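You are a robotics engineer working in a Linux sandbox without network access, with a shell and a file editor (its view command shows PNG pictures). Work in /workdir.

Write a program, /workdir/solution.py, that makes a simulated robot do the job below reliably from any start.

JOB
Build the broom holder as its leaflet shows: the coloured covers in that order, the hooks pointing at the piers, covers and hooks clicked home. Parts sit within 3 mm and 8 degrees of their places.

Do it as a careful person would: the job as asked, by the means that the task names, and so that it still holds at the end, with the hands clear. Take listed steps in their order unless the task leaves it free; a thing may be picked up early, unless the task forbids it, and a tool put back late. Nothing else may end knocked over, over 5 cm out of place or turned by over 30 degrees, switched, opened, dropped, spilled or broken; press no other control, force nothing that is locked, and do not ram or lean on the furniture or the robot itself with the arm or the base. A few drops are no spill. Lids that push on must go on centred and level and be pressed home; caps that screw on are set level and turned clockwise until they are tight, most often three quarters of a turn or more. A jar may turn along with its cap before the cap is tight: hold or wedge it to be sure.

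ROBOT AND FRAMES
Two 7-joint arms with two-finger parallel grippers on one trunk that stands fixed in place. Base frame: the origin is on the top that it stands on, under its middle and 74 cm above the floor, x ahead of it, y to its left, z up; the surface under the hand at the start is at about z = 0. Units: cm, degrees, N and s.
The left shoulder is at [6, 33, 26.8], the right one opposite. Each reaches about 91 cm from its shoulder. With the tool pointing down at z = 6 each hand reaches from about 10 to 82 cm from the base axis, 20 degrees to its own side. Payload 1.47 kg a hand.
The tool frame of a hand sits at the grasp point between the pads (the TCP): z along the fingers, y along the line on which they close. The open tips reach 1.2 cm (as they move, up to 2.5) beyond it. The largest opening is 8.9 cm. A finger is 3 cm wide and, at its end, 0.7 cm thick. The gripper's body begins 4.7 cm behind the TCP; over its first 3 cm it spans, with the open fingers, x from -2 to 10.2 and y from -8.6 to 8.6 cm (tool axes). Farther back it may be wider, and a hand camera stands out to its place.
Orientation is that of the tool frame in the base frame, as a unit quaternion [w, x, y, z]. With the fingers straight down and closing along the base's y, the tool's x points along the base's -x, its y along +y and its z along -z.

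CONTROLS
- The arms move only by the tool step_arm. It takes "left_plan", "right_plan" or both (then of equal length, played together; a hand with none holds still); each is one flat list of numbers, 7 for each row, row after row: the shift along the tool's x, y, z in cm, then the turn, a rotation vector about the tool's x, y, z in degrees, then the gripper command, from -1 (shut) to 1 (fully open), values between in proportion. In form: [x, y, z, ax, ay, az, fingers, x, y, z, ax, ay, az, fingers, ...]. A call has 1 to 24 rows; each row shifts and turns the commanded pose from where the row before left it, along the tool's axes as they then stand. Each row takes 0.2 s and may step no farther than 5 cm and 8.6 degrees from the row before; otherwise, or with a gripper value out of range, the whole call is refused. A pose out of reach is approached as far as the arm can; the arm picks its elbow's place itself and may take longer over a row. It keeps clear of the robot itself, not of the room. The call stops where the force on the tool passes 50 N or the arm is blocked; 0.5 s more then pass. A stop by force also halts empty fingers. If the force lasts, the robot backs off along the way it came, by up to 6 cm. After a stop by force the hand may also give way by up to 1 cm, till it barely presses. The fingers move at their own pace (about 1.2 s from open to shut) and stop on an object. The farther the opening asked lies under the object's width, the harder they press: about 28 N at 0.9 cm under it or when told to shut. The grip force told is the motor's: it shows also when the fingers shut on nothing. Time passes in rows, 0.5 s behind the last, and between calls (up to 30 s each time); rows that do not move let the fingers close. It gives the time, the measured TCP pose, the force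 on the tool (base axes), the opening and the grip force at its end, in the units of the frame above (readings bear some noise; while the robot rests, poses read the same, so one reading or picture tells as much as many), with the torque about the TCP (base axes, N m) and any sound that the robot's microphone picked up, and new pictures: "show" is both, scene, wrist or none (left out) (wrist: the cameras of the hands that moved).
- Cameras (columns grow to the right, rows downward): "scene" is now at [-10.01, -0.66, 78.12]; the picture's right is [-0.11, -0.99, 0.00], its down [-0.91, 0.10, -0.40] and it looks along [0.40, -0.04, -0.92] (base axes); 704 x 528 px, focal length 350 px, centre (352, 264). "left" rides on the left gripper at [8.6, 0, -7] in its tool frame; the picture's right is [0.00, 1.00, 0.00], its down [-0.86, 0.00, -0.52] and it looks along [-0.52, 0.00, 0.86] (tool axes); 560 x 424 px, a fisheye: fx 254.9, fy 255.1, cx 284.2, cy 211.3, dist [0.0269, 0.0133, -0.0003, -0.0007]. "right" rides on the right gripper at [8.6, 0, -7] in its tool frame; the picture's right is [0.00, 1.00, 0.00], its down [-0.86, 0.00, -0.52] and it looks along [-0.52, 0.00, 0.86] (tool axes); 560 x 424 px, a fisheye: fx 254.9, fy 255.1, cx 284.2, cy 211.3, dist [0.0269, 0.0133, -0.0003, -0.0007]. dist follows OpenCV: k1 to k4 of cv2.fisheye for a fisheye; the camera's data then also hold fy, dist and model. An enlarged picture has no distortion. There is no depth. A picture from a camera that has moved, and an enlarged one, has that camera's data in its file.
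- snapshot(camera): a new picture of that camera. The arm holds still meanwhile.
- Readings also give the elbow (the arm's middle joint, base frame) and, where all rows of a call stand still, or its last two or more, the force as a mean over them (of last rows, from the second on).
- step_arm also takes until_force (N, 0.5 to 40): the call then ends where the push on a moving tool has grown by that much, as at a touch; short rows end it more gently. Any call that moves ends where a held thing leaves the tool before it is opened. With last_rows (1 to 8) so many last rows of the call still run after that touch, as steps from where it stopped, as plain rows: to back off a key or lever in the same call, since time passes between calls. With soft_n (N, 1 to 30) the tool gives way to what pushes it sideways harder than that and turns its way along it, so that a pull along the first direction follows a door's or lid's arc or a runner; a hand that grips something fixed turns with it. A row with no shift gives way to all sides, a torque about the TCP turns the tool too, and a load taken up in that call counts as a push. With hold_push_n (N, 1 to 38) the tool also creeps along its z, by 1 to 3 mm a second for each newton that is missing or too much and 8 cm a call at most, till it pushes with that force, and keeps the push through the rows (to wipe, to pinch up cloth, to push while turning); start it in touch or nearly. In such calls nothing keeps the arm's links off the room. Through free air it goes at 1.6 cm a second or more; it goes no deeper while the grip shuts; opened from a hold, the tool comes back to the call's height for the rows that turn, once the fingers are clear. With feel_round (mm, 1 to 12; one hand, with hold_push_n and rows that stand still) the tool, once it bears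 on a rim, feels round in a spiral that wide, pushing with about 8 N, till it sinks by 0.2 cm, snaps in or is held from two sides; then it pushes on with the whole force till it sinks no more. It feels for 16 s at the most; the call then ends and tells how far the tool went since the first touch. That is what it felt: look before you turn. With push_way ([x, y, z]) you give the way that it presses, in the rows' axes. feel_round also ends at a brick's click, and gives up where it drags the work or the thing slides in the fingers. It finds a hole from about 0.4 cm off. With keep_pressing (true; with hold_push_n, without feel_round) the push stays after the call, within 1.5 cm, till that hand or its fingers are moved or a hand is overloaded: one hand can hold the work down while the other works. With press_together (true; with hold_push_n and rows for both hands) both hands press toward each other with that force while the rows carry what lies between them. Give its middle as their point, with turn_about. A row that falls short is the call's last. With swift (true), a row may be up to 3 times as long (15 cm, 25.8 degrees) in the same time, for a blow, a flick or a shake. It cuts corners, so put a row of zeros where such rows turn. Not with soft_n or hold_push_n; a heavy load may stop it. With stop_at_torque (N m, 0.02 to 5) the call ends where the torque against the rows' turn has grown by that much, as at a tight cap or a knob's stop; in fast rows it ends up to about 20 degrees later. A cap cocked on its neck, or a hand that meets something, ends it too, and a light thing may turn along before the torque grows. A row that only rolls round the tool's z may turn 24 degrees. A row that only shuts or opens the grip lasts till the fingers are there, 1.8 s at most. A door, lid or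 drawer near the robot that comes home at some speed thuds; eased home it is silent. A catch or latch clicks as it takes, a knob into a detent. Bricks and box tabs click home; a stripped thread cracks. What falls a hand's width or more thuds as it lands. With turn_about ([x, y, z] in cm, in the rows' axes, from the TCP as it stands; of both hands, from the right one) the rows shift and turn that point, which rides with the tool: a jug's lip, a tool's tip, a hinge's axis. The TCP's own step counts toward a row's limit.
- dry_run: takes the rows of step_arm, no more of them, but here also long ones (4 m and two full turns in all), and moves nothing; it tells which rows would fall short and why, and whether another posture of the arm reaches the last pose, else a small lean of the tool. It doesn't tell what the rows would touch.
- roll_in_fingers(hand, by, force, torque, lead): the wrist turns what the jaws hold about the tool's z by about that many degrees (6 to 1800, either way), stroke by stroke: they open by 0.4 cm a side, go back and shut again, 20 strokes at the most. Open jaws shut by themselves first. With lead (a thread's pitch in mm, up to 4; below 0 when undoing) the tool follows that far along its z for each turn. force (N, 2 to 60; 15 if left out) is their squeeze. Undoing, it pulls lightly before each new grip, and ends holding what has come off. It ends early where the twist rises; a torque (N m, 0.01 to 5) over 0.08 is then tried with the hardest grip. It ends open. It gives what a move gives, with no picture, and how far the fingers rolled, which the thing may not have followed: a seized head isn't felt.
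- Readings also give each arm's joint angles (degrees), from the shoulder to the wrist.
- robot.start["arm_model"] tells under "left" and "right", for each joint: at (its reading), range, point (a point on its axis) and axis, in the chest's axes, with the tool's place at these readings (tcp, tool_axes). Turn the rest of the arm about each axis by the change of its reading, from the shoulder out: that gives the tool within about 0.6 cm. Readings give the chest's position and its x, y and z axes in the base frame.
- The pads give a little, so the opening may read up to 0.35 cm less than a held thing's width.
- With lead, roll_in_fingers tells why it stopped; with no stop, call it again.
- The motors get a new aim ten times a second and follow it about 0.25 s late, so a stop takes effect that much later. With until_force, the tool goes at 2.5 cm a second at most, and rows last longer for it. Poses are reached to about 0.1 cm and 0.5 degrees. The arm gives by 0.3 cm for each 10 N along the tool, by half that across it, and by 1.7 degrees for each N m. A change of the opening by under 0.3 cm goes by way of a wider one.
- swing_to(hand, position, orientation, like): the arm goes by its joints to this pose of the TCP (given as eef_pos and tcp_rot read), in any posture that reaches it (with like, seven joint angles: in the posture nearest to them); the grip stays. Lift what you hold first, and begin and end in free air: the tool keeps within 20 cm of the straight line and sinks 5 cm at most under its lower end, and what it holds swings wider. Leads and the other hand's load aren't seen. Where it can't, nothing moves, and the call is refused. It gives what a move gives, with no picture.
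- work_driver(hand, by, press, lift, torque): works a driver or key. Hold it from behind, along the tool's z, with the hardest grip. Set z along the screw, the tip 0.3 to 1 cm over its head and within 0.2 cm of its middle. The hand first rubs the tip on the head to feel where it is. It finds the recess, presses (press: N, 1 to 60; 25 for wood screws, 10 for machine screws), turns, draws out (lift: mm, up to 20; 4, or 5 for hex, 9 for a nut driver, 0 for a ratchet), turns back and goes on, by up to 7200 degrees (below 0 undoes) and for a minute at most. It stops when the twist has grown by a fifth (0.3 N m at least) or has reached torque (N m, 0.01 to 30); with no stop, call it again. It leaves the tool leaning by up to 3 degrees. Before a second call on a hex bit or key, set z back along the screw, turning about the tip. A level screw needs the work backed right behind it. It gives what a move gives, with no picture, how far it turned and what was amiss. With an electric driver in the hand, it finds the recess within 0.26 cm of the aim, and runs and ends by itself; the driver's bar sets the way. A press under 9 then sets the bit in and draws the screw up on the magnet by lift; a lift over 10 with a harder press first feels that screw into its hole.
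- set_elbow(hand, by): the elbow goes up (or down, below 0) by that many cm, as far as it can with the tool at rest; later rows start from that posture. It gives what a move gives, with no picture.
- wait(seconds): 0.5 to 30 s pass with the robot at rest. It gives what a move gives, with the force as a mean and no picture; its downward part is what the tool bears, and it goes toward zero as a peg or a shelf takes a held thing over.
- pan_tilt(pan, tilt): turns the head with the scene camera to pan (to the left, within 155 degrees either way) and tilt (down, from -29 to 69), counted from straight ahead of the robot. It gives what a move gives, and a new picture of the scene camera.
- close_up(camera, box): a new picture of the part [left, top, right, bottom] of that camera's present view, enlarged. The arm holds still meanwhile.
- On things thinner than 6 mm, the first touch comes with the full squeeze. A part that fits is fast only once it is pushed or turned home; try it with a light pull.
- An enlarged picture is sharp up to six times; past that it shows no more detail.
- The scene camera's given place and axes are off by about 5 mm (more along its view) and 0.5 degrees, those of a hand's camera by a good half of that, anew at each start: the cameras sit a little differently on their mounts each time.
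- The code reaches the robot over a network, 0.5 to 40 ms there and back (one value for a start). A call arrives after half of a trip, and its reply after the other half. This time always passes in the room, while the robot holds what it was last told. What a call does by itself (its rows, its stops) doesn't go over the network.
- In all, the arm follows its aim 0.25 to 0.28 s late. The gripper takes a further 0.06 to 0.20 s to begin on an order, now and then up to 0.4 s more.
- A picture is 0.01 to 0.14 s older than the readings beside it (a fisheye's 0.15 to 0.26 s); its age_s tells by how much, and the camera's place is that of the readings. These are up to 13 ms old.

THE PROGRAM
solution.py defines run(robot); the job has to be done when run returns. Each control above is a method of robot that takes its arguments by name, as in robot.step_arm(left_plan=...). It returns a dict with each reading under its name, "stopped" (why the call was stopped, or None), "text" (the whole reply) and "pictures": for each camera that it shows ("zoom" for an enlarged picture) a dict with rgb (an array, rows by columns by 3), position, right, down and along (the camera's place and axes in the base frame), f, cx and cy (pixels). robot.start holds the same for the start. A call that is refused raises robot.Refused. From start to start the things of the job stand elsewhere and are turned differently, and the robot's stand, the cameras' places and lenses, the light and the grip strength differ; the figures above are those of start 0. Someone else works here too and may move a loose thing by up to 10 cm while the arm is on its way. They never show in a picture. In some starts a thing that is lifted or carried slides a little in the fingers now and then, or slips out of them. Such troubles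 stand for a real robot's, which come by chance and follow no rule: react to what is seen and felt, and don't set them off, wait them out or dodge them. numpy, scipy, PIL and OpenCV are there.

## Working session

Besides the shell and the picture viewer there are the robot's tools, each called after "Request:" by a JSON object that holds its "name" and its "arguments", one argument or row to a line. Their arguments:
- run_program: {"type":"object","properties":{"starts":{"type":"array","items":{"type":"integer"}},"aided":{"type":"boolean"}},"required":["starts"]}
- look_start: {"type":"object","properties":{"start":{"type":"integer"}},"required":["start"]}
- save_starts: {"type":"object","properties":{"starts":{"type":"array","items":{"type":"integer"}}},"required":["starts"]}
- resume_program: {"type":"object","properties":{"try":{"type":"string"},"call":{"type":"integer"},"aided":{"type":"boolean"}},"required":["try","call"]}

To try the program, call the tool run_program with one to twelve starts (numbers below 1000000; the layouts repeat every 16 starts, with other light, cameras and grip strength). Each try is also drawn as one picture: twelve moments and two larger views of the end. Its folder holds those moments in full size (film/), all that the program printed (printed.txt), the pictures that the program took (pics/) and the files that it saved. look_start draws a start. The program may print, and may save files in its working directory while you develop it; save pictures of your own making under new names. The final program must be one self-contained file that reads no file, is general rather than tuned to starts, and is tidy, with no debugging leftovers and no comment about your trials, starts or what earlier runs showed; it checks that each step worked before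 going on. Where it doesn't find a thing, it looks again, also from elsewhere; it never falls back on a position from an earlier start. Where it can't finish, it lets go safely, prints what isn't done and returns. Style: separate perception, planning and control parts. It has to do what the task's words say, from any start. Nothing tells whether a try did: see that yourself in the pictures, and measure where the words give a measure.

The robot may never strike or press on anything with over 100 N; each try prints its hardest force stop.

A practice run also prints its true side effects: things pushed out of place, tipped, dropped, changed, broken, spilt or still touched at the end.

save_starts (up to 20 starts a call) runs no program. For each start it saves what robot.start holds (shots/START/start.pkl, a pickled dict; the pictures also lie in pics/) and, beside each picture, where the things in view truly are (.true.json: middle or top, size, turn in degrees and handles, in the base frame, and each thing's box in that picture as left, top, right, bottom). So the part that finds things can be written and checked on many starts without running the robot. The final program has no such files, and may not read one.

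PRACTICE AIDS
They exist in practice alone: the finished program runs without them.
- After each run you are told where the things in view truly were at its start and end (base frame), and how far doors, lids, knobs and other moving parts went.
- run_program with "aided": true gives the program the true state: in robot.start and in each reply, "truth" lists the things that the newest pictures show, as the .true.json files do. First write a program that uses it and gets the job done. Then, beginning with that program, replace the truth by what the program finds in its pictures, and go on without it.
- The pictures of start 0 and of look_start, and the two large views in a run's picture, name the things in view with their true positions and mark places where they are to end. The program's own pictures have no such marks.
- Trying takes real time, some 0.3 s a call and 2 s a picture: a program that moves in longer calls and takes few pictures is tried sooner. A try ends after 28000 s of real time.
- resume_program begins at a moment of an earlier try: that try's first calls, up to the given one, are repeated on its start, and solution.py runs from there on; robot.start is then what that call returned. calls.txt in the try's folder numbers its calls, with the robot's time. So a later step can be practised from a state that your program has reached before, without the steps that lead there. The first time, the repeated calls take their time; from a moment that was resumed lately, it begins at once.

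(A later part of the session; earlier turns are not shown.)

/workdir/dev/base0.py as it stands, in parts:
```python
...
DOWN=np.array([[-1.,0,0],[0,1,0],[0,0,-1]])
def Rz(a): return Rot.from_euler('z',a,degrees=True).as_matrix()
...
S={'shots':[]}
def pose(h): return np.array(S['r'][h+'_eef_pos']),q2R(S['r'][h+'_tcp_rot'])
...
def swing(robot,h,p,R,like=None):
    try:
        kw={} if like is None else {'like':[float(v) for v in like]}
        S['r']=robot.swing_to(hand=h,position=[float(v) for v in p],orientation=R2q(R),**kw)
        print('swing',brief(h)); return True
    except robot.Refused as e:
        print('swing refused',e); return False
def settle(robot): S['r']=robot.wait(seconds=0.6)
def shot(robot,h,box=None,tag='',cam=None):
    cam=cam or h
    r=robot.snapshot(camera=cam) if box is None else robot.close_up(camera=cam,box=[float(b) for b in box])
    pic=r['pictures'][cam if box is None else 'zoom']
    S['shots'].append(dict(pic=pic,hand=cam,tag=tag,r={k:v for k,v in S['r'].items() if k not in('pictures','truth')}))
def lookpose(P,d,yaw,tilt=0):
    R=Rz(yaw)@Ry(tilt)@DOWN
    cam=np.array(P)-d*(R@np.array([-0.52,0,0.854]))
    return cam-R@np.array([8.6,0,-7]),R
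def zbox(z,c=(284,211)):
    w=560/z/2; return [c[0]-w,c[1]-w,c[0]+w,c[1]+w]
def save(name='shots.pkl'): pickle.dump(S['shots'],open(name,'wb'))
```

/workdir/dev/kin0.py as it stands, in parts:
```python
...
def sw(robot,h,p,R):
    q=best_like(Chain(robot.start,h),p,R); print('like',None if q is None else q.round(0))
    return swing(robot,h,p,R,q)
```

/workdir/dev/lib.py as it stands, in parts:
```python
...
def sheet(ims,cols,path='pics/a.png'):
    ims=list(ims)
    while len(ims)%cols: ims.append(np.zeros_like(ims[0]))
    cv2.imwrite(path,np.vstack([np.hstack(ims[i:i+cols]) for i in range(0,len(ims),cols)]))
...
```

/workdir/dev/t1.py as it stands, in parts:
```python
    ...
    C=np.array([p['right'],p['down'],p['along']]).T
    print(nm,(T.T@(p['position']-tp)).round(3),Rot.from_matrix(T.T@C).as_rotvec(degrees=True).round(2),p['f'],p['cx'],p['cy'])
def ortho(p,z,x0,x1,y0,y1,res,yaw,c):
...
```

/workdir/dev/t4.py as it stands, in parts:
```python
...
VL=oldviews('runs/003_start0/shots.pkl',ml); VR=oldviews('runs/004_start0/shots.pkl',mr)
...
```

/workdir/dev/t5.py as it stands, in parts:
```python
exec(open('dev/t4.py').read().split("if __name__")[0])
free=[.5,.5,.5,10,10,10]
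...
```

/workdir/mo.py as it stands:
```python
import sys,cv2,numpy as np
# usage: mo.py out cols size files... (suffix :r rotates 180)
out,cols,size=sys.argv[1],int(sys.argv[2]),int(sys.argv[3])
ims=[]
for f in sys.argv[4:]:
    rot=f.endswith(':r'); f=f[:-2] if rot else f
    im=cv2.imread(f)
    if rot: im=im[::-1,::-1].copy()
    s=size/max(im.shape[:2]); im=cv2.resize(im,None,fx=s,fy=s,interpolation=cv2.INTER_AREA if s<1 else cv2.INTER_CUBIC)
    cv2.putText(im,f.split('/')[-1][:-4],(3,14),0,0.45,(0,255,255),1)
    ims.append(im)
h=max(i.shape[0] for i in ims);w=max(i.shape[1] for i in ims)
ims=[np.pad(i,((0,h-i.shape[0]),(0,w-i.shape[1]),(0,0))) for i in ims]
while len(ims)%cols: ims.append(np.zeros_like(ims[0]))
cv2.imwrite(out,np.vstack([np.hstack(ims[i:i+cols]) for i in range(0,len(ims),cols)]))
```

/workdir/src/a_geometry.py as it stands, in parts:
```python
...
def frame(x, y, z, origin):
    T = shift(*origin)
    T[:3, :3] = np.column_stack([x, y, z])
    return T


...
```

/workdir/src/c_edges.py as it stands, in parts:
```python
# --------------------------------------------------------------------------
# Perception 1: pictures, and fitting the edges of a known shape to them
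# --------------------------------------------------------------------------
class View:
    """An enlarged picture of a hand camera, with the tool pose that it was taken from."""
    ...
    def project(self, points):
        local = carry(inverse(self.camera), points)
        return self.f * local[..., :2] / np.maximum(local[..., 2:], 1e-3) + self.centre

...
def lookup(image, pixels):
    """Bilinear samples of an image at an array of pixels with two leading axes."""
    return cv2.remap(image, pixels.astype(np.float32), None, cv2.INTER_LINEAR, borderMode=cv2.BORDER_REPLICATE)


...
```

View /workdir/pics/a.png

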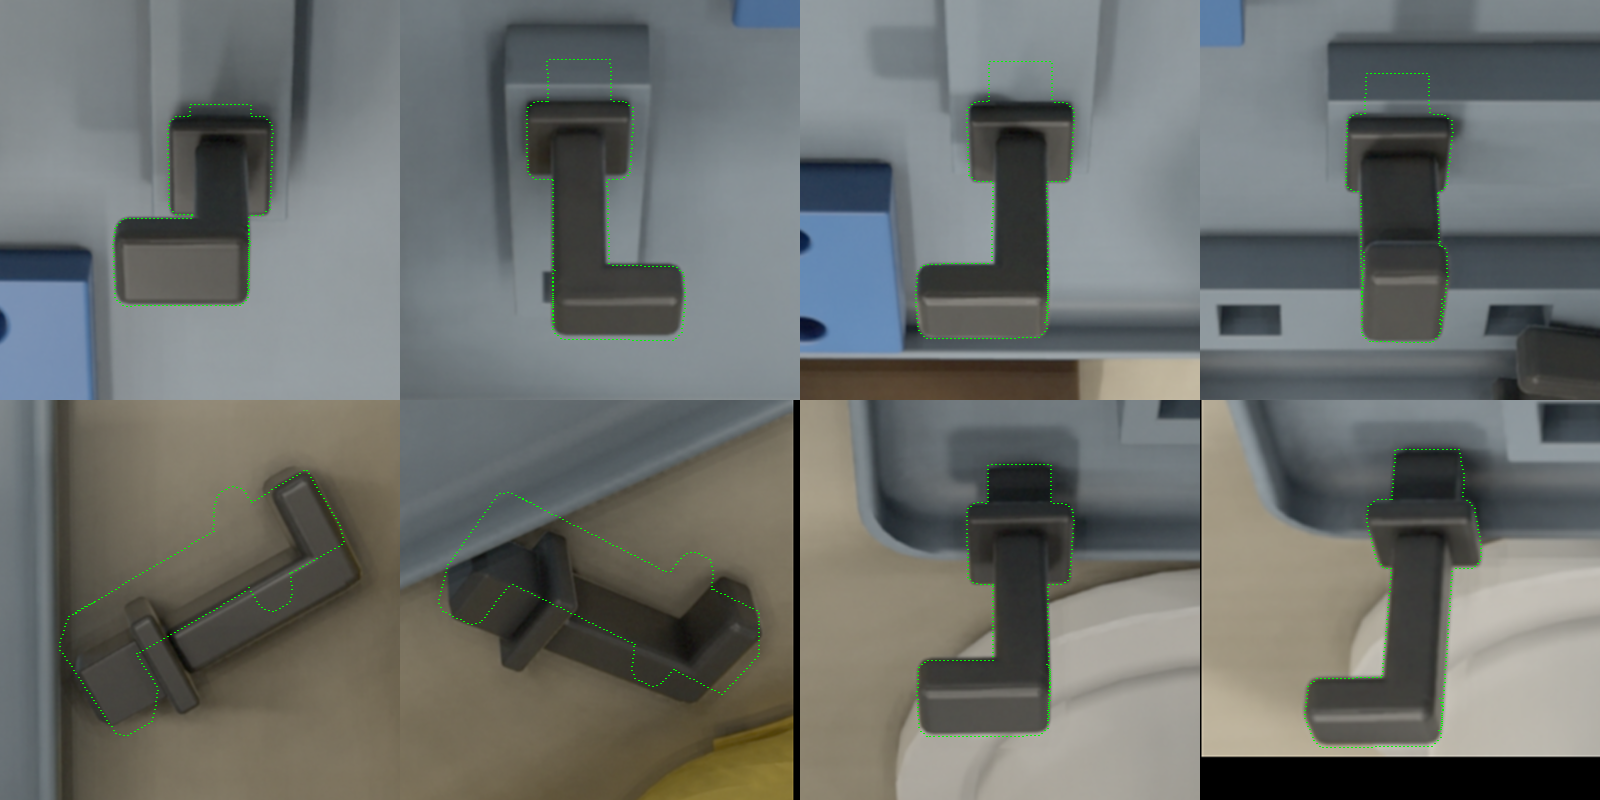

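```bash
cd /workdir; sed -i '1s/.split("if __name__")/.rsplit("if __name__",1)/' dev/t5.py; time python3 dev/t5.py
```

```text
[ 23.318 -34.005   0.565] 0.5991939499333506
[ 21.964 -46.991   0.872] 0.7456164274778413
[ 21.877 -46.919   0.742] 0.7636302785090278
[ 14.506 -28.987   0.403] 0.7125385803160516
{'st': 0.5, 'zs': 1.06, 'co': 0.8, 'zc': 1.46, 'sx': 0.49, 'sy': 0.4, 'zt': 4.5, 'nt': 0.75, 'ny': 1.46, 'rise': 0.0, 'bv': 0.1, 'tap': 0.11} 0.7
[[ -0.06    0.878   0.475  21.95 ]
 [  0.085   0.478  -0.874 -46.988]
 [ -0.995  -0.012  -0.104   0.889]
 [  0.      0.      0.      1.   ]]
{'a': 2.39, 'b': 1.88, 'h': 1.11, 'r': 0.47, 'd': 1.5, 'bv': -0.0} 0.783
[ 37.319 -32.231   0.283]
{'R': 1.7, 'h': 2.79, 'r': 0.44, 'bv': 0.12} 0.665
[38.104  6.489  0.01 ]
[18.3   21.922  0.393] [0.001 0.001 1.   ] 0.7345074789080553
[18.321 26.284  0.391] [-0.003  0.005  1.   ] 0.7624221946091079
[18.311 30.683  0.395] [-0.001 -0.001  1.   ] 0.7565589935154858
[18.313 35.067  0.396] [-0.003 -0.001  1.   ] 0.798796294415788
{'hx': 0.77, 'hy': 1.87, 'zt': 5.9, 'r': 0.42, 'zs': 6.92, 'bv': 0.1, 'yr': 1.3} 0.35
{'sq': 0.52, 'ys': -2.99, 'r': 0.41, 'yr': 1.39, 'px': 17.49, 'py': 4.2} 0.807
real	0m23.097s
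user	0m22.772s
sys	0m0.297s
```

View /workdir/pics/a.png

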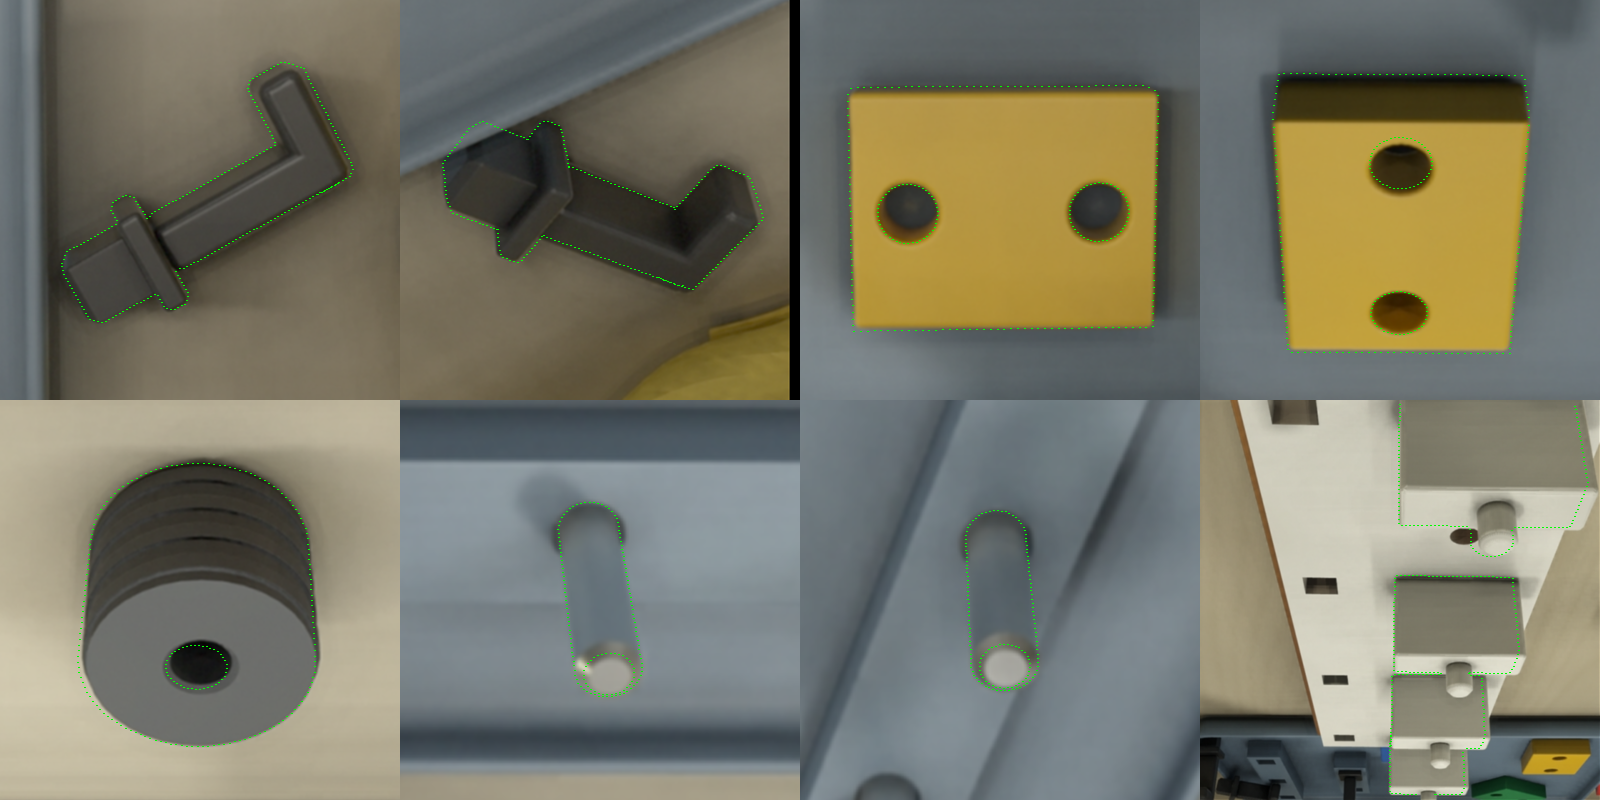

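```bash
cd /workdir; cat > dev/t6.py <<'E'
exec(open('dev/t4.py').read().rsplit("if __name__",1)[0])
def ortho(v,z,x0,x1,y0,y1,res):
    Yg,Xg=np.meshgrid(np.arange(y1,y0,-res),np.arange(x1,x0,-res))
    im=lookup(v.image,v.project(np.stack([Xg,Yg,0*Xg+z],-1)))
    im=np.clip(255*(im/255)**(1/1.4),0,255).astype('u1')[:,:,::-1].copy()
    for x in range(int(x0),int(x1)+1,2): r=int((x1-x)/res); cv2.line(im,(0,r),(8,r),(0,0,255)); cv2.putText(im,str(x),(10,r+4),0,.4,(0,0,255))
    for y in range(int(y0),int(y1)+1,2): c=int((y1-y)/res); cv2.line(im,(c,0),(c,8),(0,0,255)); cv2.putText(im,str(y),(c-10,22),0,.35,(0,0,255))
    return im
d=pickle.load(open('shots/0/start.pkl','rb'))['pictures']['scene']
sv=View(d,'s',frame(d['right'],d['down'],d['along'],d['position']),np.eye(4))
sheet([ortho(VR[16],1.5,12,44,-48,-24,1/16),ortho(VR[17],1.5,12,44,-48,-24,1/16),ortho(VL[9],1.5,12,44,16,40,1/16),ortho(sv,1.5,12,44,16,40,1/16)],4)
E
python3 dev/t6.py
```

```text
(no output)
```

View /workdir/pics/a.png

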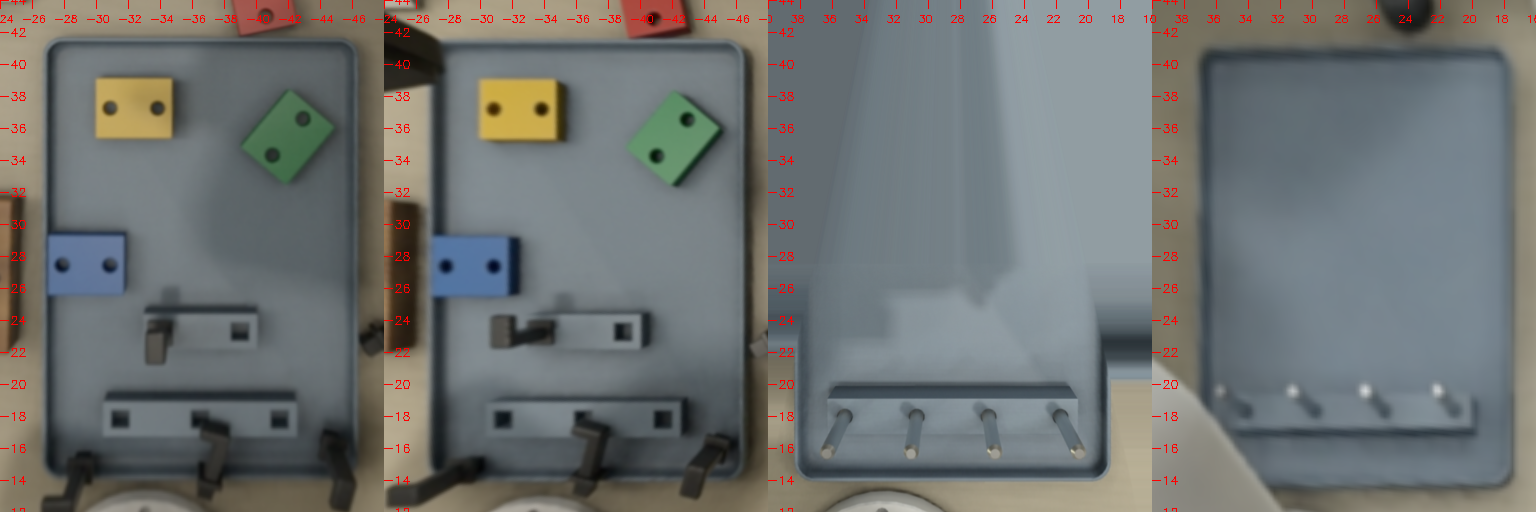

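```bash
cd /workdir; cat > dev/exp1.py <<'E'
def tip(w): return -2.99+np.sqrt(5.5**2-(w/2-0.9)**2)
def G(w): return w/4.45-1
def extra(): return [l for l in S['r']['text'].split('\n') if not l.startswith(('left_','right_','chest','head','t:','left joints','right joints'))]
def mv(robot,h,p,R,g,step=4.5,rest=0,**kw):
    p0,R0=pose(h); rv=Rot.from_matrix(R0.T@R).as_rotvec(degrees=True); d=np.array(p)-p0
    n=int(max(np.ceil(np.linalg.norm(d)/step),np.ceil(np.linalg.norm(rv)/8),1)); rows=[];Rc=R0
    for i in range(min(n,24-rest)):
        rows+=list(Rc.T@d/n)+list(rv/n)+[g]; Rc=Rc@Rot.from_rotvec(rv/n,degrees=True).as_matrix()
    rows+=[0,0,0,0,0,0,g]*rest
    S['r']=r=robot.step_arm(**{h+'_plan':[float(v) for v in rows]},**kw)
    p1,R1=pose(h)
    print(f"t{r['t']} mv err",(p1-p).round(2),Rot.from_matrix(R1@R.T).as_rotvec(degrees=True).round(1),'F',r[h+'_contact_force'],'w',r[h+'_grip_width'],r[h+'_gripper_force'],kw,r['stopped'],extra())
def grip(robot,h,g,n=1,**kw):
    S['r']=r=robot.step_arm(**{h+'_plan':[0,0,0,0,0,0,g]*n},**kw)
    print(f"t{r['t']} grip",g,r[h+'_eef_pos'],'F',r[h+'_contact_force'],'w',r[h+'_grip_width'],r[h+'_gripper_force'],kw,r['stopped'],extra())
def truth(robot,name):
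    r=robot.snapshot(camera='scene')
    print('   TRUTH',[(t['centre'],t['yaw'],t['tilt'],t['foot_top_z']) for t in r['truth']['things' ] if name in t['name']] if isinstance(r['truth'],dict) else [(t['centre'],t['yaw'],t['tilt'],t['foot_top_z']) for t in r['truth'] if name in t['name']])
def transfer(robot,h,src,Rs,dst,Rd,w,wo,tipz_src,tipz_dst,name,depth,push):
    a=np.array([src[0],src[1],tipz_src+tip(w)]); b=np.array([dst[0],dst[1],tipz_dst+tip(w)]); up=np.array([0,0,1.])
    print('=====',name)
    sw(robot,h,a+12*up,Rs); grip(robot,h,G(wo))
    mv(robot,h,a+4*up,Rs,G(wo),rest=2); mv(robot,h,a+4*up,Rs,G(wo),rest=2); shot(robot,h,zbox(3,(284,240)))
    mv(robot,h,a,Rs,G(wo),step=1,until_force=4); mv(robot,h,a,Rs,G(wo),rest=2)
    grip(robot,h,-1); grip(robot,h,-1,2); shot(robot,h,zbox(4,(284,240)))
    mv(robot,h,a+3*up,Rs,-1,step=1);mv(robot,h,a+13*up,Rs,-1)
    sw(robot,h,b+10*up,Rd)
    for i in range(3): mv(robot,h,b+(depth+0.4)*up,Rd,-1,rest=2,step=2)
    shot(robot,h,zbox(4,(284,240)))
    mv(robot,h,b-0.3*up,Rd,-1,step=0.25,until_force=4)
    grip(robot,h,-1,3)
    if push:
        mv(robot,h,b-0.8*up,Rd,-1,step=0.08,until_force=push); grip(robot,h,-1,3)
    shot(robot,h,zbox(4,(284,240)))
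    grip(robot,h,G(wo)); mv(robot,h,b+10*up,Rd,G(wo),step=2)
    truth(robot,name)
def run(robot):
    S['r']=robot.start
    Rr=Rz(-91.33); o=np.array([27.2,-5.2,0])
    sw(robot,'right',[12,-72,30],Rz(100)@DOWN)
    transfer(robot,'left',[18.3,21.9],Rz(180)@DOWN,o+Rr@[-11,1.4,0],Rr@Rz(180)@DOWN,0.8,2.5,2.9,4.5,'axle',1.2,10)
    transfer(robot,'left',[38.1,6.45],Rz(90)@DOWN,o+Rr@[-11,1.4,0],Rr@Rz(180)@DOWN,3.3,5,0.6,3.8,'roller',3.7,10)
    sw(robot,'left',[12,72,30],Rz(-100)@DOWN)
    transfer(robot,'right',[37.3,-32.28],Rz(90)@DOWN,o+Rr@[-9.5,1.4,0],Rr@Rz(180)@DOWN,3.8,5.3,0.6,6.2,'yellow',0.9,35)
    transfer(robot,'right',[23.33,-34.0],Rz(180)@DOWN,o+Rr@[0,-3,0],Rr@Rz(-90)@DOWN,1.1,3,2.7,4.3,'hook',1.1,35)
    save()
E
cat dev/base0.py dev/kin0.py dev/exp1.py > solution.py
```

```text
(no output)
```

Request:
{"name": "run_program", "arguments": {
  "starts": [0],
  "aided": true
}}

```text
start 0: the program ran to its end; ended at 136 s after 102 calls; force stops 0; side effects: none; picture: runs/005_start0/film.png
truly, at the start (base frame, cm): holder rail middle [27.2, -5.2, 3.5], turned -91.0 degrees; steel axle middle [18.3, 35.1, 2.9], turned -90.0 degrees; rubber roller middle [4.3, 13.4, 1.4], turned 140.0 degrees; steel axle middle [18.3, 30.7, 2.9], turned -90.0 degrees; rubber roller middle [38.1, 6.4, 1.4], turned 0.0 degrees; steel axle middle [18.3, 26.3, 2.9], turned -90.0 degrees; rubber roller middle [45.0, 25.4, 1.4], turned 67.0 degrees; steel axle middle [18.3, 21.9, 2.9], turned -90.0 degrees; rubber roller middle [37.4, -11.3, 1.4], turned -148.0 degrees; red cover middle [44.7, -40.3, 0.6], turned -168.0 degrees; yellow cover middle [37.3, -32.3, 1.0], turned -90.0 degrees; green cover middle [35.5, -42.0, 1.0], turned 140.0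 degrees; blue cover middle [27.4, -29.3, 1.0], turned -90.0 degrees; cloth hook middle [14.6, -28.6, 2.7], turned 1.0 degrees; cloth hook middle [15.6, -37.0, 2.1], turned 0.0 degrees; cloth hook middle [15.7, -44.7, 2.7], turned 75.0 degrees
truly, at the end (base frame, cm): holder rail middle [27.3, -5.1, 3.5], turned -91.0 degrees; steel axle middle [18.3, 35.2, 2.9], turned -90.0 degrees; rubber roller middle [4.3, 13.4, 1.4], turned 140.0 degrees; steel axle middle [18.3, 30.8, 2.9], turned -90.0 degrees; rubber roller middle [28.9, 5.9, 4.6], turned -2.0 degrees; steel axle middle [18.2, 26.4, 2.9], turned -90.0 degrees; rubber roller middle [45.0, 25.4, 1.4], turned 67.0 degrees; steel axle middle [28.9, 5.9, 4.5], turned 177.0 degrees; rubber roller middle [37.4, -11.3, 1.4], turned -148.0 degrees; red cover middle [44.7, -40.3, 0.6], turned -168.0 degrees; yellow cover middle [28.9, 4.4, 6.5], turned -92.0 degrees; green cover middle [35.5, -42.0, 1.0], turned 140.0 degrees; blue cover middle [27.4, -29.3, 1.0], turned -90.0 degrees; cloth hook middle [14.6, -28.6, 2.7], turned 1.0 degrees; cloth hook middle [15.6, -37.0, 2.1], turned 0.0 degrees; cloth hook middle [15.7, -44.7, 2.7], turned 75.0 degrees
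3.33, -34.0, 17.21] q [-0.002, 1.0, -0.002, 0.001] j [-3.3, -68.7, -0.3, 172.2, -0.1, 76.4, -3.1] el [-19.42, -31.68, 42.36] F [0.3, 0.5, -0.2] w 5.29 st None
t107.7 grip -0.3258426966292135 [23.33, -34.01, 17.21] F [0.5, 0.2, -1.1] w 3.03 0.1 {} None []
t109.7 mv err [0.07 0.13 0.15] [-0.3  0.2  0.3] F [-0.3, -0.6, 1.1] w 3.03 0.0 {} None []
t110.8 mv err [ 0.01  0.02 -0.08] [ 0.2  0.1 -0.2] F [-0.2, -0.2, 0.0] w 3.03 0.0 {} None []
t112.9 mv err [ 0.02 -0.14 -0.05] [ 0.1 -0.3 -0.2] F [-0.9, 0.0, -0.4] w 3.03 0.0 {'until_force': 4} None []
t114.0 mv err [-0.07 -0.01 -0.06] [0.  0.2 0.3] F [0.3, -0.3, 0.5] w 3.03 0.1 {} None []
t115.4 grip -1 [23.26, -33.98, 5.13] F [-0.8, 0.6, -0.4] w 1.17 27.9 {} None []
t116.3 grip -1 [23.25, -33.99, 5.13] F [-0.6, -0.5, 0.8] w 1.17 27.6 {} None []
t117.7 mv err [ 0.05 -0.04  0.11] [-0.1 -0.2 -0.2] F [-0.3, 0.9, -0.1] w 1.17 28.4 {} None []
t118.8 mv err [ 0.14  0.02 -0.1 ] [0.  0.1 0.2] F [0.0, -0.1, -0.8] w 1.17 27.6 {} None []
like [ 57. -23.   0. 149.   0.  53.  58.]
swing right p [24.2, -5.13, 16.74] q [0.0, 1.0, -0.013, -0.001] j [54.9, -22.3, 1.9, 149.3, 1.0, 53.1, 57.5] el [2.23, -38.0, 55.96] F [0.0, 0.1, 0.1] w 1.17 st None
t122.9 mv err [-0.   -0.08  0.01] [-0.1  0.1 -0.2] F [0.6, -0.1, 0.2] w 1.17 27.9 {} None []
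t124.1 mv err [0.01 0.05 0.02] [-0.1 -0.3  0.3] F [0.1, -0.4, -0.1] w 1.17 27.8 {} None []
t125.2 mv err [ 0.03 -0.04  0.  ] [ 0.5  0.1 -0.2] F [0.6, 0.0, -0.1] w 1.17 27.6 {} None []
t127.6 mv err [-0.    0.03  0.23] [ 0.   0.2 -0.2] F [-0.4, 0.9, -1.2] w 1.17 28.5 {'until_force': 4} stopped in row 8 (right hand): the force on the tool changed by as much as was asked; the commanded pose now lies on the row's line, as far along as the tool got ['heard: snap', "stopped in row 8 (right hand): the force on the tool changed by as much as was asked; the commanded pose now lies on the row's line, as far along as the tool got"]
t128.7 grip -1 [24.2, -5.09, 6.73] F [-0.9, 1.2, -1.2] w 1.17 28.3 {} None []
t131.3 mv err [0.04 0.1  0.73] [0.  0.1 0.1] F [-4.0, -5.4, 16.8] w 1.17 27.9 {'until_force': 35} None []
t132.4 grip -1 [24.25, -5.03, 6.73] F [-2.9, -4.6, 17.3] w 1.17 27.9 {} None []
t134.0 grip -0.3258426966292135 [24.23, -5.05, 6.72] F [0.2, 0.0, -0.1] w 3.01 0.0 {} None []
t135.7 mv err [-0.03 -0.06 -0.6 ] [-0.2 -0.1  0.5] F [0.7, -0.1, -0.3] w 3.01 0.2 {} None []
   TRUTH [([14.6, -28.6, 2.7], 1.0, 0, [0.4, 4.9]), ([15.6, -37.0, 2.1], 0.0, 84, [1.0, 3.1]), ([15.7, -44.7, 2.7], 75.0, 0, [0.4, 4.9])]
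```

```bash
cd /workdir; sed -e "s/stopped in row \([0-9]*\) ([a-z]* hand): the force on the tool changed by as much as was asked; the commanded pose now lies on the row's line, as far along as the tool got/TOUCH\1/g" runs/005_start0/printed.txt | grep -v -e '^like' -e '^swing' | head -62 | cut -c1-210;  P=runs/005_start0/pics; python3 mo.py pics/a.png 4 330 $P/*zoom.png
```

```text
===== axle
t9.1 grip -0.4382022471910113 [18.24, 21.88, 17.4] F [-0.3, 0.1, -0.3] w 2.52 0.0 {} None []
t11.3 mv err [ 0.06  0.   -0.18] [-0.2  0.1  0. ] F [-0.5, 0.4, 0.1] w 2.52 0.0 {} None []
t12.4 mv err [ 0.01 -0.01  0.02] [ 0.3 -0.  -0.1] F [0.1, -0.6, -0.6] w 2.52 0.0 {} None []
t14.5 mv err [ 0.04 -0.17  0.33] [-0.2  0.1 -0.1] F [0.6, -0.4, 0.3] w 2.52 0.1 {'until_force': 4} None []
t15.8 mv err [ 0.07 -0.03  0.09] [0.2 0.1 0. ] F [1.0, 0.6, -0.3] w 2.52 0.1 {} None []
t17.3 grip -1 [18.36, 21.87, 5.47] F [0.0, -0.9, -0.6] w 0.81 28.0 {} None []
t18.4 grip -1 [18.37, 21.87, 5.47] F [0.4, 0.1, -0.4] w 0.81 28.1 {} None []
t19.5 mv err [-0.07  0.15 -0.03] [-0.  -0.2 -0.1] F [0.4, -0.6, 0.1] w 0.81 27.8 {} None []
t20.7 mv err [-0.18 -0.11 -0.16] [ 0.1 -0.  -0.1] F [0.2, -0.5, -0.4] w 0.81 27.6 {} None []
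t26.1 mv err [ 0.07 -0.11  0.1 ] [-0.2 -0.1 -0.3] F [0.1, 0.8, -0.3] w 0.81 27.3 {} None []
t27.2 mv err [-0.02  0.01  0.  ] [-0.2 -0.1  0.2] F [0.0, -0.3, -0.2] w 0.81 27.6 {} None []
t28.3 mv err [-0.02 -0.   -0.02] [ 0.2 -0.1 -0.3] F [0.1, -0.3, -0.3] w 0.81 27.8 {} None []
t29.5 mv err [0.02 0.08 1.58] [ 0.2 -0.1 -0.3] F [-0.4, 0.3, -0.2] w 0.81 28.0 {'until_force': 4} TOUCH3 ["TOUCH3"]
t30.7 grip -1 [28.87, 5.84, 8.27] F [-0.3, -0.5, 0.8] w 0.81 28.2 {} None []
t35.3 mv err [0.02 0.06 0.9 ] [ 0.1 -0.2  0.2] F [-0.4, -1.0, 1.7] w 0.81 28.3 {'until_force': 10} TOUCH20 ["TOUCH20"]
t36.4 grip -1 [28.82, 5.81, 7.09] F [0.7, -0.4, 0.3] w 0.81 27.9 {} None []
t37.5 grip -0.4382022471910113 [28.82, 5.81, 7.08] F [-0.2, 0.5, -0.7] w 2.45 0.0 {} None []
t39.1 mv err [-0.02  0.1  -0.19] [-0.2  0.   0.2] F [0.0, -0.4, -0.2] w 2.45 0.0 {} None []
   TRUTH [([18.3, 35.2, 2.9], -90.0, 0, [0.4, 5.3]), ([18.3, 30.8, 2.9], -90.0, 0, [0.4, 5.3]), ([18.2, 26.4, 2.9], -90.0, 0, [0.4, 5.3]), ([28.8, 5.9, 4.5], 178.0, 0, [2.0, 6.9])]
===== roller
t41.4 grip 0.12359550561797739 [38.12, 6.44, 15.06] F [0.3, -0.4, 0.3] w 4.93 0.1 {} None []
t42.8 mv err [0.1  0.12 0.29] [0. 0. 0.] F [-0.1, 0.0, 0.2] w 4.93 0.1 {} None []
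t43.9 mv err [ 0.01 -0.06 -0.1 ] [-0.2  0.   0. ] F [-0.1, 0.4, 0.2] w 4.93 0.0 {} None []
t46.0 mv err [-0.12 -0.04 -0.07] [ 0.5 -0.   0. ] F [-0.6, -0.5, -0.3] w 4.93 0.1 {'until_force': 4} None []
t47.2 mv err [ 0.06  0.02 -0.06] [0. 0. 0.] F [-0.5, 0.4, 0.6] w 4.93 0.1 {} None []
t48.5 grip -1 [38.16, 6.47, 3.0] F [-0.7, 0.8, 0.1] w 3.27 28.6 {} None []
t49.4 grip -1 [38.16, 6.47, 3.0] F [-0.1, -0.1, -0.4] w 3.27 27.9 {} None []
t50.8 mv err [-0.08  0.12 -0.05] [0.  0.2 0. ] F [-0.6, -0.4, -0.6] w 3.27 28.7 {} None []
t51.9 mv err [0.01 0.02 0.06] [ 0.   0.  -0.2] F [0.0, -0.4, -0.7] w 3.27 28.0 {} None []
t54.5 mv err [ 0.06 -0.12  0.07] [-0.  -0.2  0. ] F [-0.5, 0.0, -0.6] w 3.27 28.1 {} None []
t55.6 mv err [ 0.08 -0.03 -0.04] [-0.  -0.2  0. ] F [-1.0, 0.9, -0.9] w 3.27 28.1 {} None []
t56.7 mv err [-0.02  0.09  0.06] [0.  0.3 0. ] F [-0.5, -0.2, -0.4] w 3.27 27.8 {} None []
t61.1 mv err [-0.05  0.16  0.22] [-0.1 -0.1  0. ] F [-0.7, 0.5, 0.3] w 3.27 28.4 {'until_force': 4} TOUCH18 ["TOUCH18"]
t62.2 grip -1 [28.8, 5.92, 6.18] F [0.2, 0.0, 0.2] w 3.27 28.1 {} None []
t64.0 mv err [-0.02  0.09  0.72] [-0.  -0.2  0. ] F [-0.4, -0.5, 0.2] w 3.27 27.3 {'until_force': 10} TOUCH6 ["TOUCH6"]
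t65.2 grip -1 [28.84, 5.93, 6.18] F [0.2, -0.7, 0.4] w 3.27 27.9 {} None []
t66.3 grip 0.12359550561797739 [28.84, 5.93, 6.17] F [-0.8, -0.1, -0.1] w 5.0 0.1 {} None []
t68.1 mv err [ 0.03 -0.09  0.1 ] [-0.  -0.2  0. ] F [-0.6, -0.7, -0.5] w 5.0 0.1 {} None []
   TRUTH [([4.3, 13.4, 1.4], 140.0, 0, [0.0, 2.7]), ([28.9, 5.9, 4.6], -2.0, 0, [3.2, 5.9]), ([45.0, 25.4, 1.4], 67.0, 0, [0.0, 2.7]), ([37.4, -11.3, 1.4], -148.0, 0, [0.0, 2.7])]
===== yellow
t76.0 grip 0.1910112359550562 [37.31, -32.26, 14.99] F [-0.1, 0.9, -0.6] w 5.3 0.1 {} None []
t77.4 mv err [-0.1  -0.14  0.07] [0.1 0.1 0. ] F [0.6, -0.4, 0.0] w 5.3 0.0 {} None []
t78.5 mv err [0.08 0.07 0.  ] [0.1 0.1 0. ] F [0.0, 0.3, -0.2] w 5.3 0.1 {} None []
t80.7 mv err [ 0.06  0.03 -0.06] [-0.  -0.2  0. ] F [0.1, 0.3, 0.3] w 5.3 0.1 {'until_force': 4} None []
t81.8 mv err [ 0.03 -0.06  0.05] [-0.  -0.3  0. ] F [0.0, 0.7, -0.4] w 5.3 0.1 {} None []
t83.1 grip -1 [37.3, -32.34, 3.08] F [0.4, -0.2, 0.7] w 3.81 28.3 {} None []
t84.1 grip -1 [37.3, -32.34, 3.08] F [-0.3, 0.3, 0.6] w 3.81 28.5 {} None []
t85.2 mv err [-0.13  0.07 -0.03] [-0.2  0.1 -0.1] F [-0.5, -1.1, 0.0] w 3.81 27.9 {} None []
t86.3 mv err [ 0.17  0.05 -0.02] [0.1 0.1 0.2] F [-0.9, -0.4, 0.4] w 3.81 28.2 {} None []
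t90.2 mv err [ 0.16 -0.05  0.07] [ 0.   0.  -0.3] F [0.6, 0.6, -0.3] w 3.81 27.9 {} None []
t91.3 mv err [-0.06 -0.02 -0.02] [ 0.   0.  -0.3] F [0.0, 0.6, -0.6] w 3.81 28.4 {} None []
t92.5 mv err [-0.06 -0.02 -0.03] [0.  0.  0.2] F [-0.3, 0.1, -0.2] w 3.81 27.2 {} None []
t94.5 mv err [0.09 0.04 0.36] [-0.2  0.   0.2] F [0.0, -1.3, 0.8] w 3.81 27.3 {'until_force': 4} TOUCH7 ["TOUCH7"]
t95.7 grip -1 [28.92, 4.31, 8.69] F [-0.3, -0.5, 0.5] w 3.81 28.1 {} None []
t98.4 mv err [0.11 0.1  0.84] [-0.2 -0.3 -0.3] F [-2.7, -5.8, 17.1] w 3.81 28.0 {'until_force': 35} None []
t99.5 grip -1 [28.93, 4.36, 8.66] F [-2.3, -6.8, 16.5] w 3.81 27.6 {} None []
t101.1 grip 0.1910112359550562 [28.91, 4.33, 8.65] F [0.9, 0.9, 0.6] w 5.29 0.1 {} None []
t102.6 mv err [-0.11 -0.2  -0.75] [0.4 0.1 0. ] F [0.1, 0.3, 0.0] w 5.29 0.2 {} None []
   TRUTH [([28.9, 4.4, 6.5], -92.0, 2, [5.9, 7.2])]
===== hook
t107.7 grip -0.3258426966292135 [23.33, -34.01, 17.21] F [0.5, 0.2, -1.1] w 3.03 0.1 {} None []
```

View /workdir/pics/a.png

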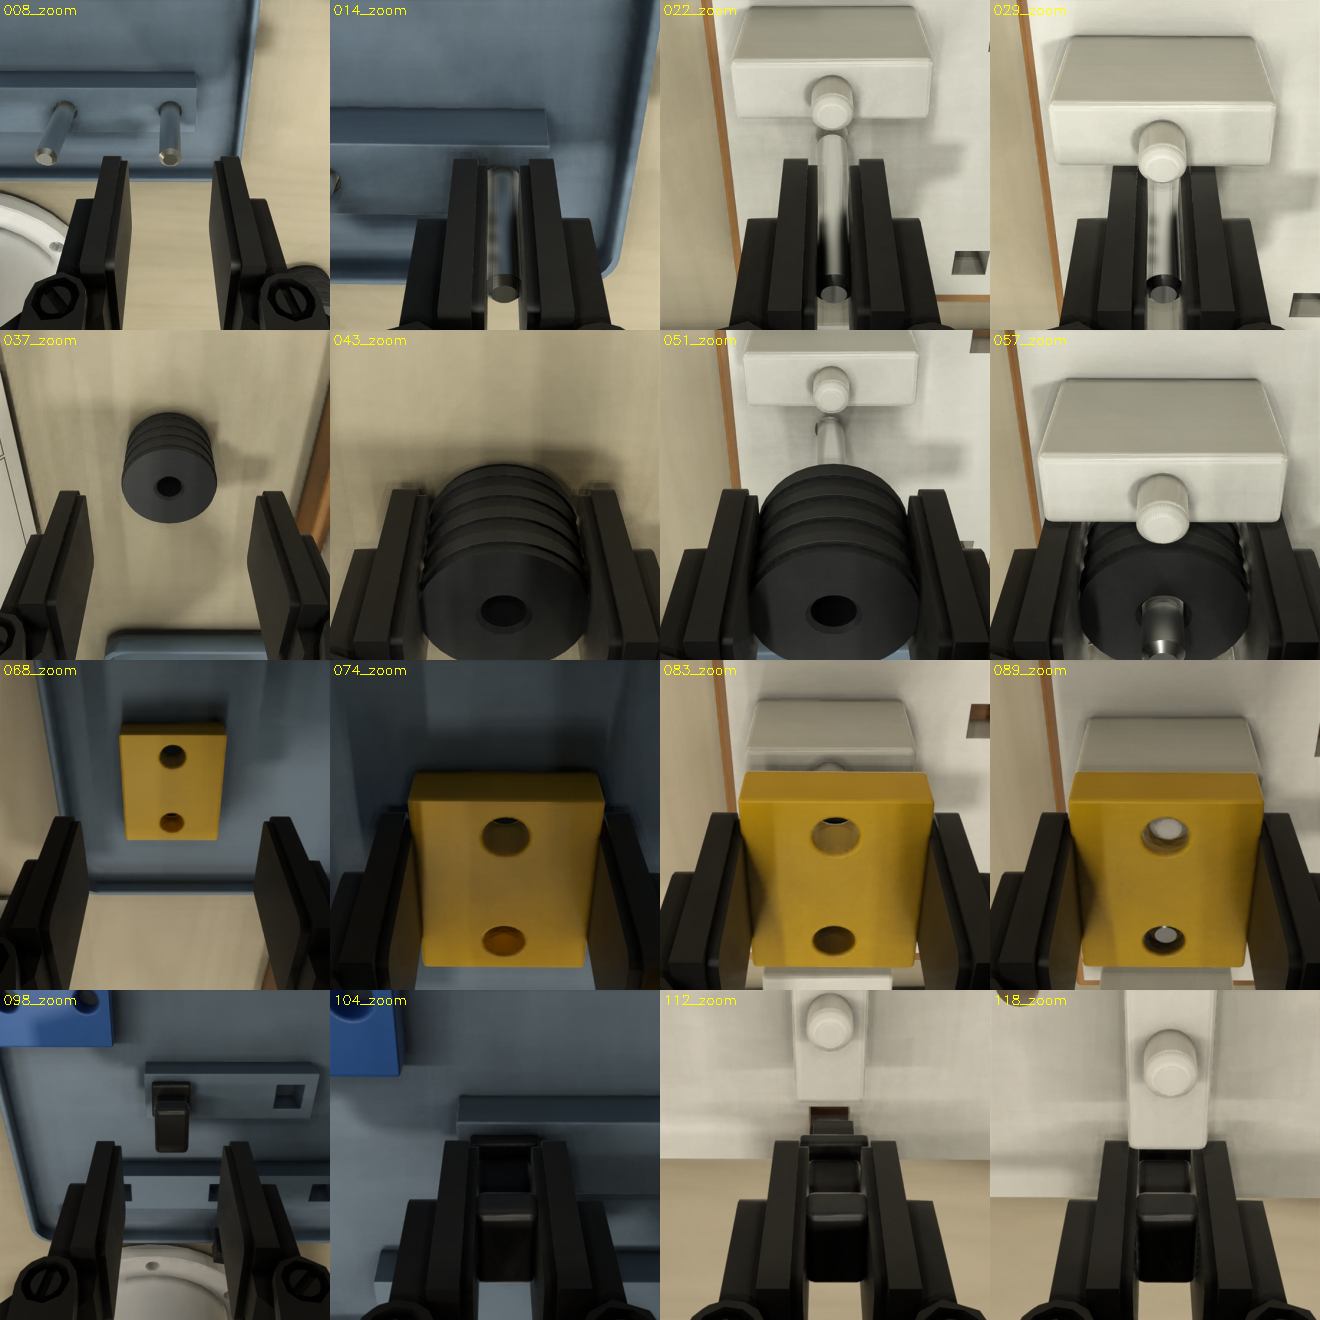

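```bash
cd /workdir; grep -n -e snapshot -e swing runs/005_start0/calls.txt | sed -n 5,12p; python3 - <<'E'
s=open('dev/exp1.py').read().split('def run(robot)')[0]
s+='''
def noise(robot,h):
    aim=np.array([37.,-25,15]); R=Rz(180)@DOWN
    sw(robot,h,aim,R); settle(robot)
    def rep(tag):
        p,R1=pose(h); print(tag,(p-aim).round(2),Rot.from_matrix(R1@R.T).as_rotvec(degrees=True).round(2))
    rep('swing')
    for d,n,rest,kw in [((0,0,-2),1,0,{}),((0,0,0),1,0,{}),((0,0,0),4,0,{}),((0,0,-2),8,0,{}),((0,0,0),4,0,{}),((0,0,-.5),2,1,{}),((0,0,-.5),2,1,{}),((0,0,-.5),2,1,{}),((0,0,-.1),1,1,{}),((0,0,-.1),1,1,{}),((.1,0,0),1,1,{}),((.1,0,0),1,1,{}),((0,.05,0),1,1,{}),((0,.05,0),1,1,{}),((0,.02,0),1,1,{}),((0,0,3),1,1,{}),((0,0,-1),5,0,{'until_force':5}),((0,0,-1),5,0,{'until_force':5}),((0,0,-1),20,0,{'until_force':5}),((0,0,3),1,1,{}),((0,0,-1),5,0,{'soft_n':2}),((0,0,-1),5,0,{'soft_n':2})]:
        aim=aim+d
        S['r']=robot.step_arm(**{h+'_plan':[float(v) for v in (list(R.T@np.array(d)/n)+[0,0,0,1])*n+[0,0,0,0,0,0,1]*rest]},**kw); rep(str((d,n,rest,kw)))
    settle(robot); rep('wait')
    swing(robot,h,aim,R,S['r'][h+'_joint angles']); rep('swing'); settle(robot); rep('wait')
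def run(robot):
    S['r']=robot.start
    Rr=Rz(-91.33); o=np.array([27.25,-5.12,0])
    sw(robot,'left',[12,72,30],Rz(-100)@DOWN)
    noise(robot,'right')
    transfer(robot,'right',[44.7,-40.3],Rz(-168)@DOWN,o+Rr@[-9.5,1.4,0],Rr@Rz(180)@DOWN,3.8,5.3,0.2,6.1,'red',0.9,35)
    sw(robot,'right',*lookpose([28.9,4.4,6],20,0,-25)); settle(robot); shot(robot,'right',zbox(5))
    save()
'''
open('dev/exp2.py','w').write(s)
E
cat dev/base0.py dev/kin0.py dev/exp2.py > solution.py
```

```text
27:27 40.3 s swing_to
39:39 52.9 s swing_to
51:51 68.1 s snapshot
52:52 72.2 s swing_to
53:53 74.7 s swing_to
65:65 88.3 s swing_to
77:77 102.7 s snapshot
78:78 106.4 s swing_to
```

Request:
{"name": "resume_program", "arguments": {
  "try": "005_start0",
  "call": 50,
  "aided": true
}}

```text
start 0: the program ran to its end; ended at 145 s after 56 calls; force stops 0; side effects: none; picture: runs/006_start0/film.png
truly, at the start (base frame, cm): holder rail middle [27.2, -5.2, 3.5], turned -91.0 degrees; steel axle middle [18.3, 35.1, 2.9], turned -90.0 degrees; rubber roller middle [4.3, 13.4, 1.4], turned 140.0 degrees; steel axle middle [18.3, 30.7, 2.9], turned -90.0 degrees; rubber roller middle [38.1, 6.4, 1.4], turned 0.0 degrees; steel axle middle [18.3, 26.3, 2.9], turned -90.0 degrees; rubber roller middle [45.0, 25.4, 1.4], turned 67.0 degrees; steel axle middle [18.3, 21.9, 2.9], turned -90.0 degrees; rubber roller middle [37.4, -11.3, 1.4], turned -148.0 degrees; red cover middle [44.7, -40.3, 0.6], turned -168.0 degrees; yellow cover middle [37.3, -32.3, 1.0], turned -90.0 degrees; green cover middle [35.5, -42.0, 1.0], turned 140.0 degrees; blue cover middle [27.4, -29.3, 1.0], turned -90.0 degrees; cloth hook middle [14.6, -28.6, 2.7], turned 1.0 degrees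; cloth hook middle [15.6, -37.0, 2.1], turned 0.0 degrees; cloth hook middle [15.7, -44.7, 2.7], turned 75.0 degrees
truly, at the end (base frame, cm): holder rail middle [27.3, -4.9, 3.5], turned -91.0 degrees; steel axle middle [18.3, 35.2, 2.9], turned -90.0 degrees; rubber roller middle [4.3, 13.4, 1.4], turned 140.0 degrees; steel axle middle [18.3, 30.8, 2.9], turned -90.0 degrees; rubber roller middle [28.9, 6.1, 4.6], turned -1.0 degrees; steel axle middle [18.2, 26.4, 2.9], turned -90.0 degrees; rubber roller middle [45.0, 25.4, 1.4], turned 67.0 degrees; steel axle middle [28.9, 6.0, 4.5], turned 178.0 degrees; rubber roller middle [37.4, -11.3, 1.4], turned -148.0 degrees; red cover middle [29.0, 4.6, 6.5], turned 88.0 degrees; yellow cover middle [37.3, -32.3, 1.0], turned -90.0 degrees; green cover middle [35.5, -42.0, 1.0], turned 140.0 degrees; blue cover middle [27.4, -29.3, 1.0], turned -90.0 degrees; cloth hook middle [14.6, -28.6, 2.7], turned 1.0 degrees; cloth hook middle [15.6, -37.0, 2.1], turned 0.0 degrees; cloth hook middle [15.7, -44.7, 2.7], turned 75.0 degrees
 56.78] F [0.1, -0.1, 0.4] w 8.87 st None
t109.7 grip 0.1910112359550562 [44.73, -40.3, 14.59] F [0.0, 0.4, -0.2] w 5.29 0.1 {} None []
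t111.0 mv err [ 0.    0.05 -0.15] [-0.1  0.1  0.1] F [0.1, 0.4, 0.2] w 5.29 0.0 {} None []
t112.1 mv err [-0.02 -0.06  0.09] [0.5 0.  0.1] F [0.1, 0.0, 0.5] w 5.29 0.1 {} None []
t114.3 mv err [-0.02  0.06 -0.03] [ 0.  -0.2 -0.3] F [0.0, 0.3, 0.0] w 5.29 0.1 {'until_force': 4} None []
t115.5 mv err [-0.01 -0.04  0.13] [-0.2 -0.1  0.1] F [-0.3, 0.2, -0.1] w 5.29 0.0 {} None []
t116.8 grip -1 [44.69, -40.34, 2.76] F [-0.2, 0.1, 0.1] w 3.8 27.5 {} None []
t117.7 grip -1 [44.69, -40.34, 2.76] F [0.7, -0.1, 0.8] w 3.8 27.7 {} None []
t118.9 mv err [-0.01  0.05 -0.04] [-0.1  0.2  0.1] F [0.3, -0.5, -0.3] w 3.8 27.5 {} None []
t120.0 mv err [-0.09 -0.04 -0.01] [0.3 0.  0.1] F [-0.5, -0.4, -0.4] w 3.8 27.9 {} None []
like [ 59.  -3.   0. 128.   0.  55. 150.]
swing right p [28.79, 4.37, 18.47] q [-0.001, -0.7, 0.714, 0.0] j [46.1, -3.2, 12.3, 127.8, 0.8, 55.3, 149.1] el [7.57, -30.02, 56.12] F [0.1, -0.3, 1.1] w 3.8 st None
t126.1 mv err [ 0.09 -0.11 -0.01] [ 0.2 -0.3 -0.3] F [-0.1, -0.2, 0.0] w 3.8 28.3 {} None []
t127.2 mv err [0.03 0.02 0.  ] [0.2 0.2 0.1] F [-0.2, 0.3, -1.4] w 3.8 27.8 {} None []
t128.4 mv err [0.01 0.03 0.09] [-0.3  0.3  0.2] F [0.6, 0.4, -0.4] w 3.8 27.6 {} None []
t130.2 mv err [-0.01  0.02  0.51] [-0.1  0.1 -0.3] F [0.6, 1.1, -1.6] w 3.8 27.8 {'until_force': 4} stopped in row 7 (right hand): the force on the tool changed by as much as was asked; the commanded pose now lies on the row's line, as far along as the tool got ['heard: snap', "stopped in row 7 (right hand): the force on the tool changed by as much as was asked; the commanded pose now lies on the row's line, as far along as the tool got"]
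t131.4 grip -1 [28.85, 4.4, 8.74] F [-0.2, -1.5, -1.7] w 3.8 27.5 {} None []
t134.5 mv err [0.06 0.21 1.01] [ 0.4 -0.2 -0.1] F [-3.2, -7.3, 17.6] w 3.8 28.1 {'until_force': 35} None []
t135.7 grip -1 [28.93, 4.55, 8.73] F [-3.2, -6.8, 17.6] w 3.8 27.9 {} None []
t137.2 grip 0.1910112359550562 [28.94, 4.6, 8.73] F [0.5, 0.2, 0.2] w 5.29 0.0 {} None ['heard: pop']
t138.8 mv err [-0.16 -0.1  -0.84] [-0.  -0.3  0.4] F [0.1, 0.7, 0.7] w 5.29 0.0 {} None []
   TRUTH [([29.0, 4.6, 6.5], 88.0, 2, [5.9, 7.2])]
like [ 73.  -7.   2. 143. -36.  43. -78.]
swing right p [23.04, 4.39, 14.36] q [0.215, 0.001, 0.977, 0.001] j [72.1, -7.1, 2.9, 142.9, -35.8, 43.3, -78.6] el [6.46, -31.44, 56.59] F [-0.5, -0.3, -0.2] w 5.29 st None
```

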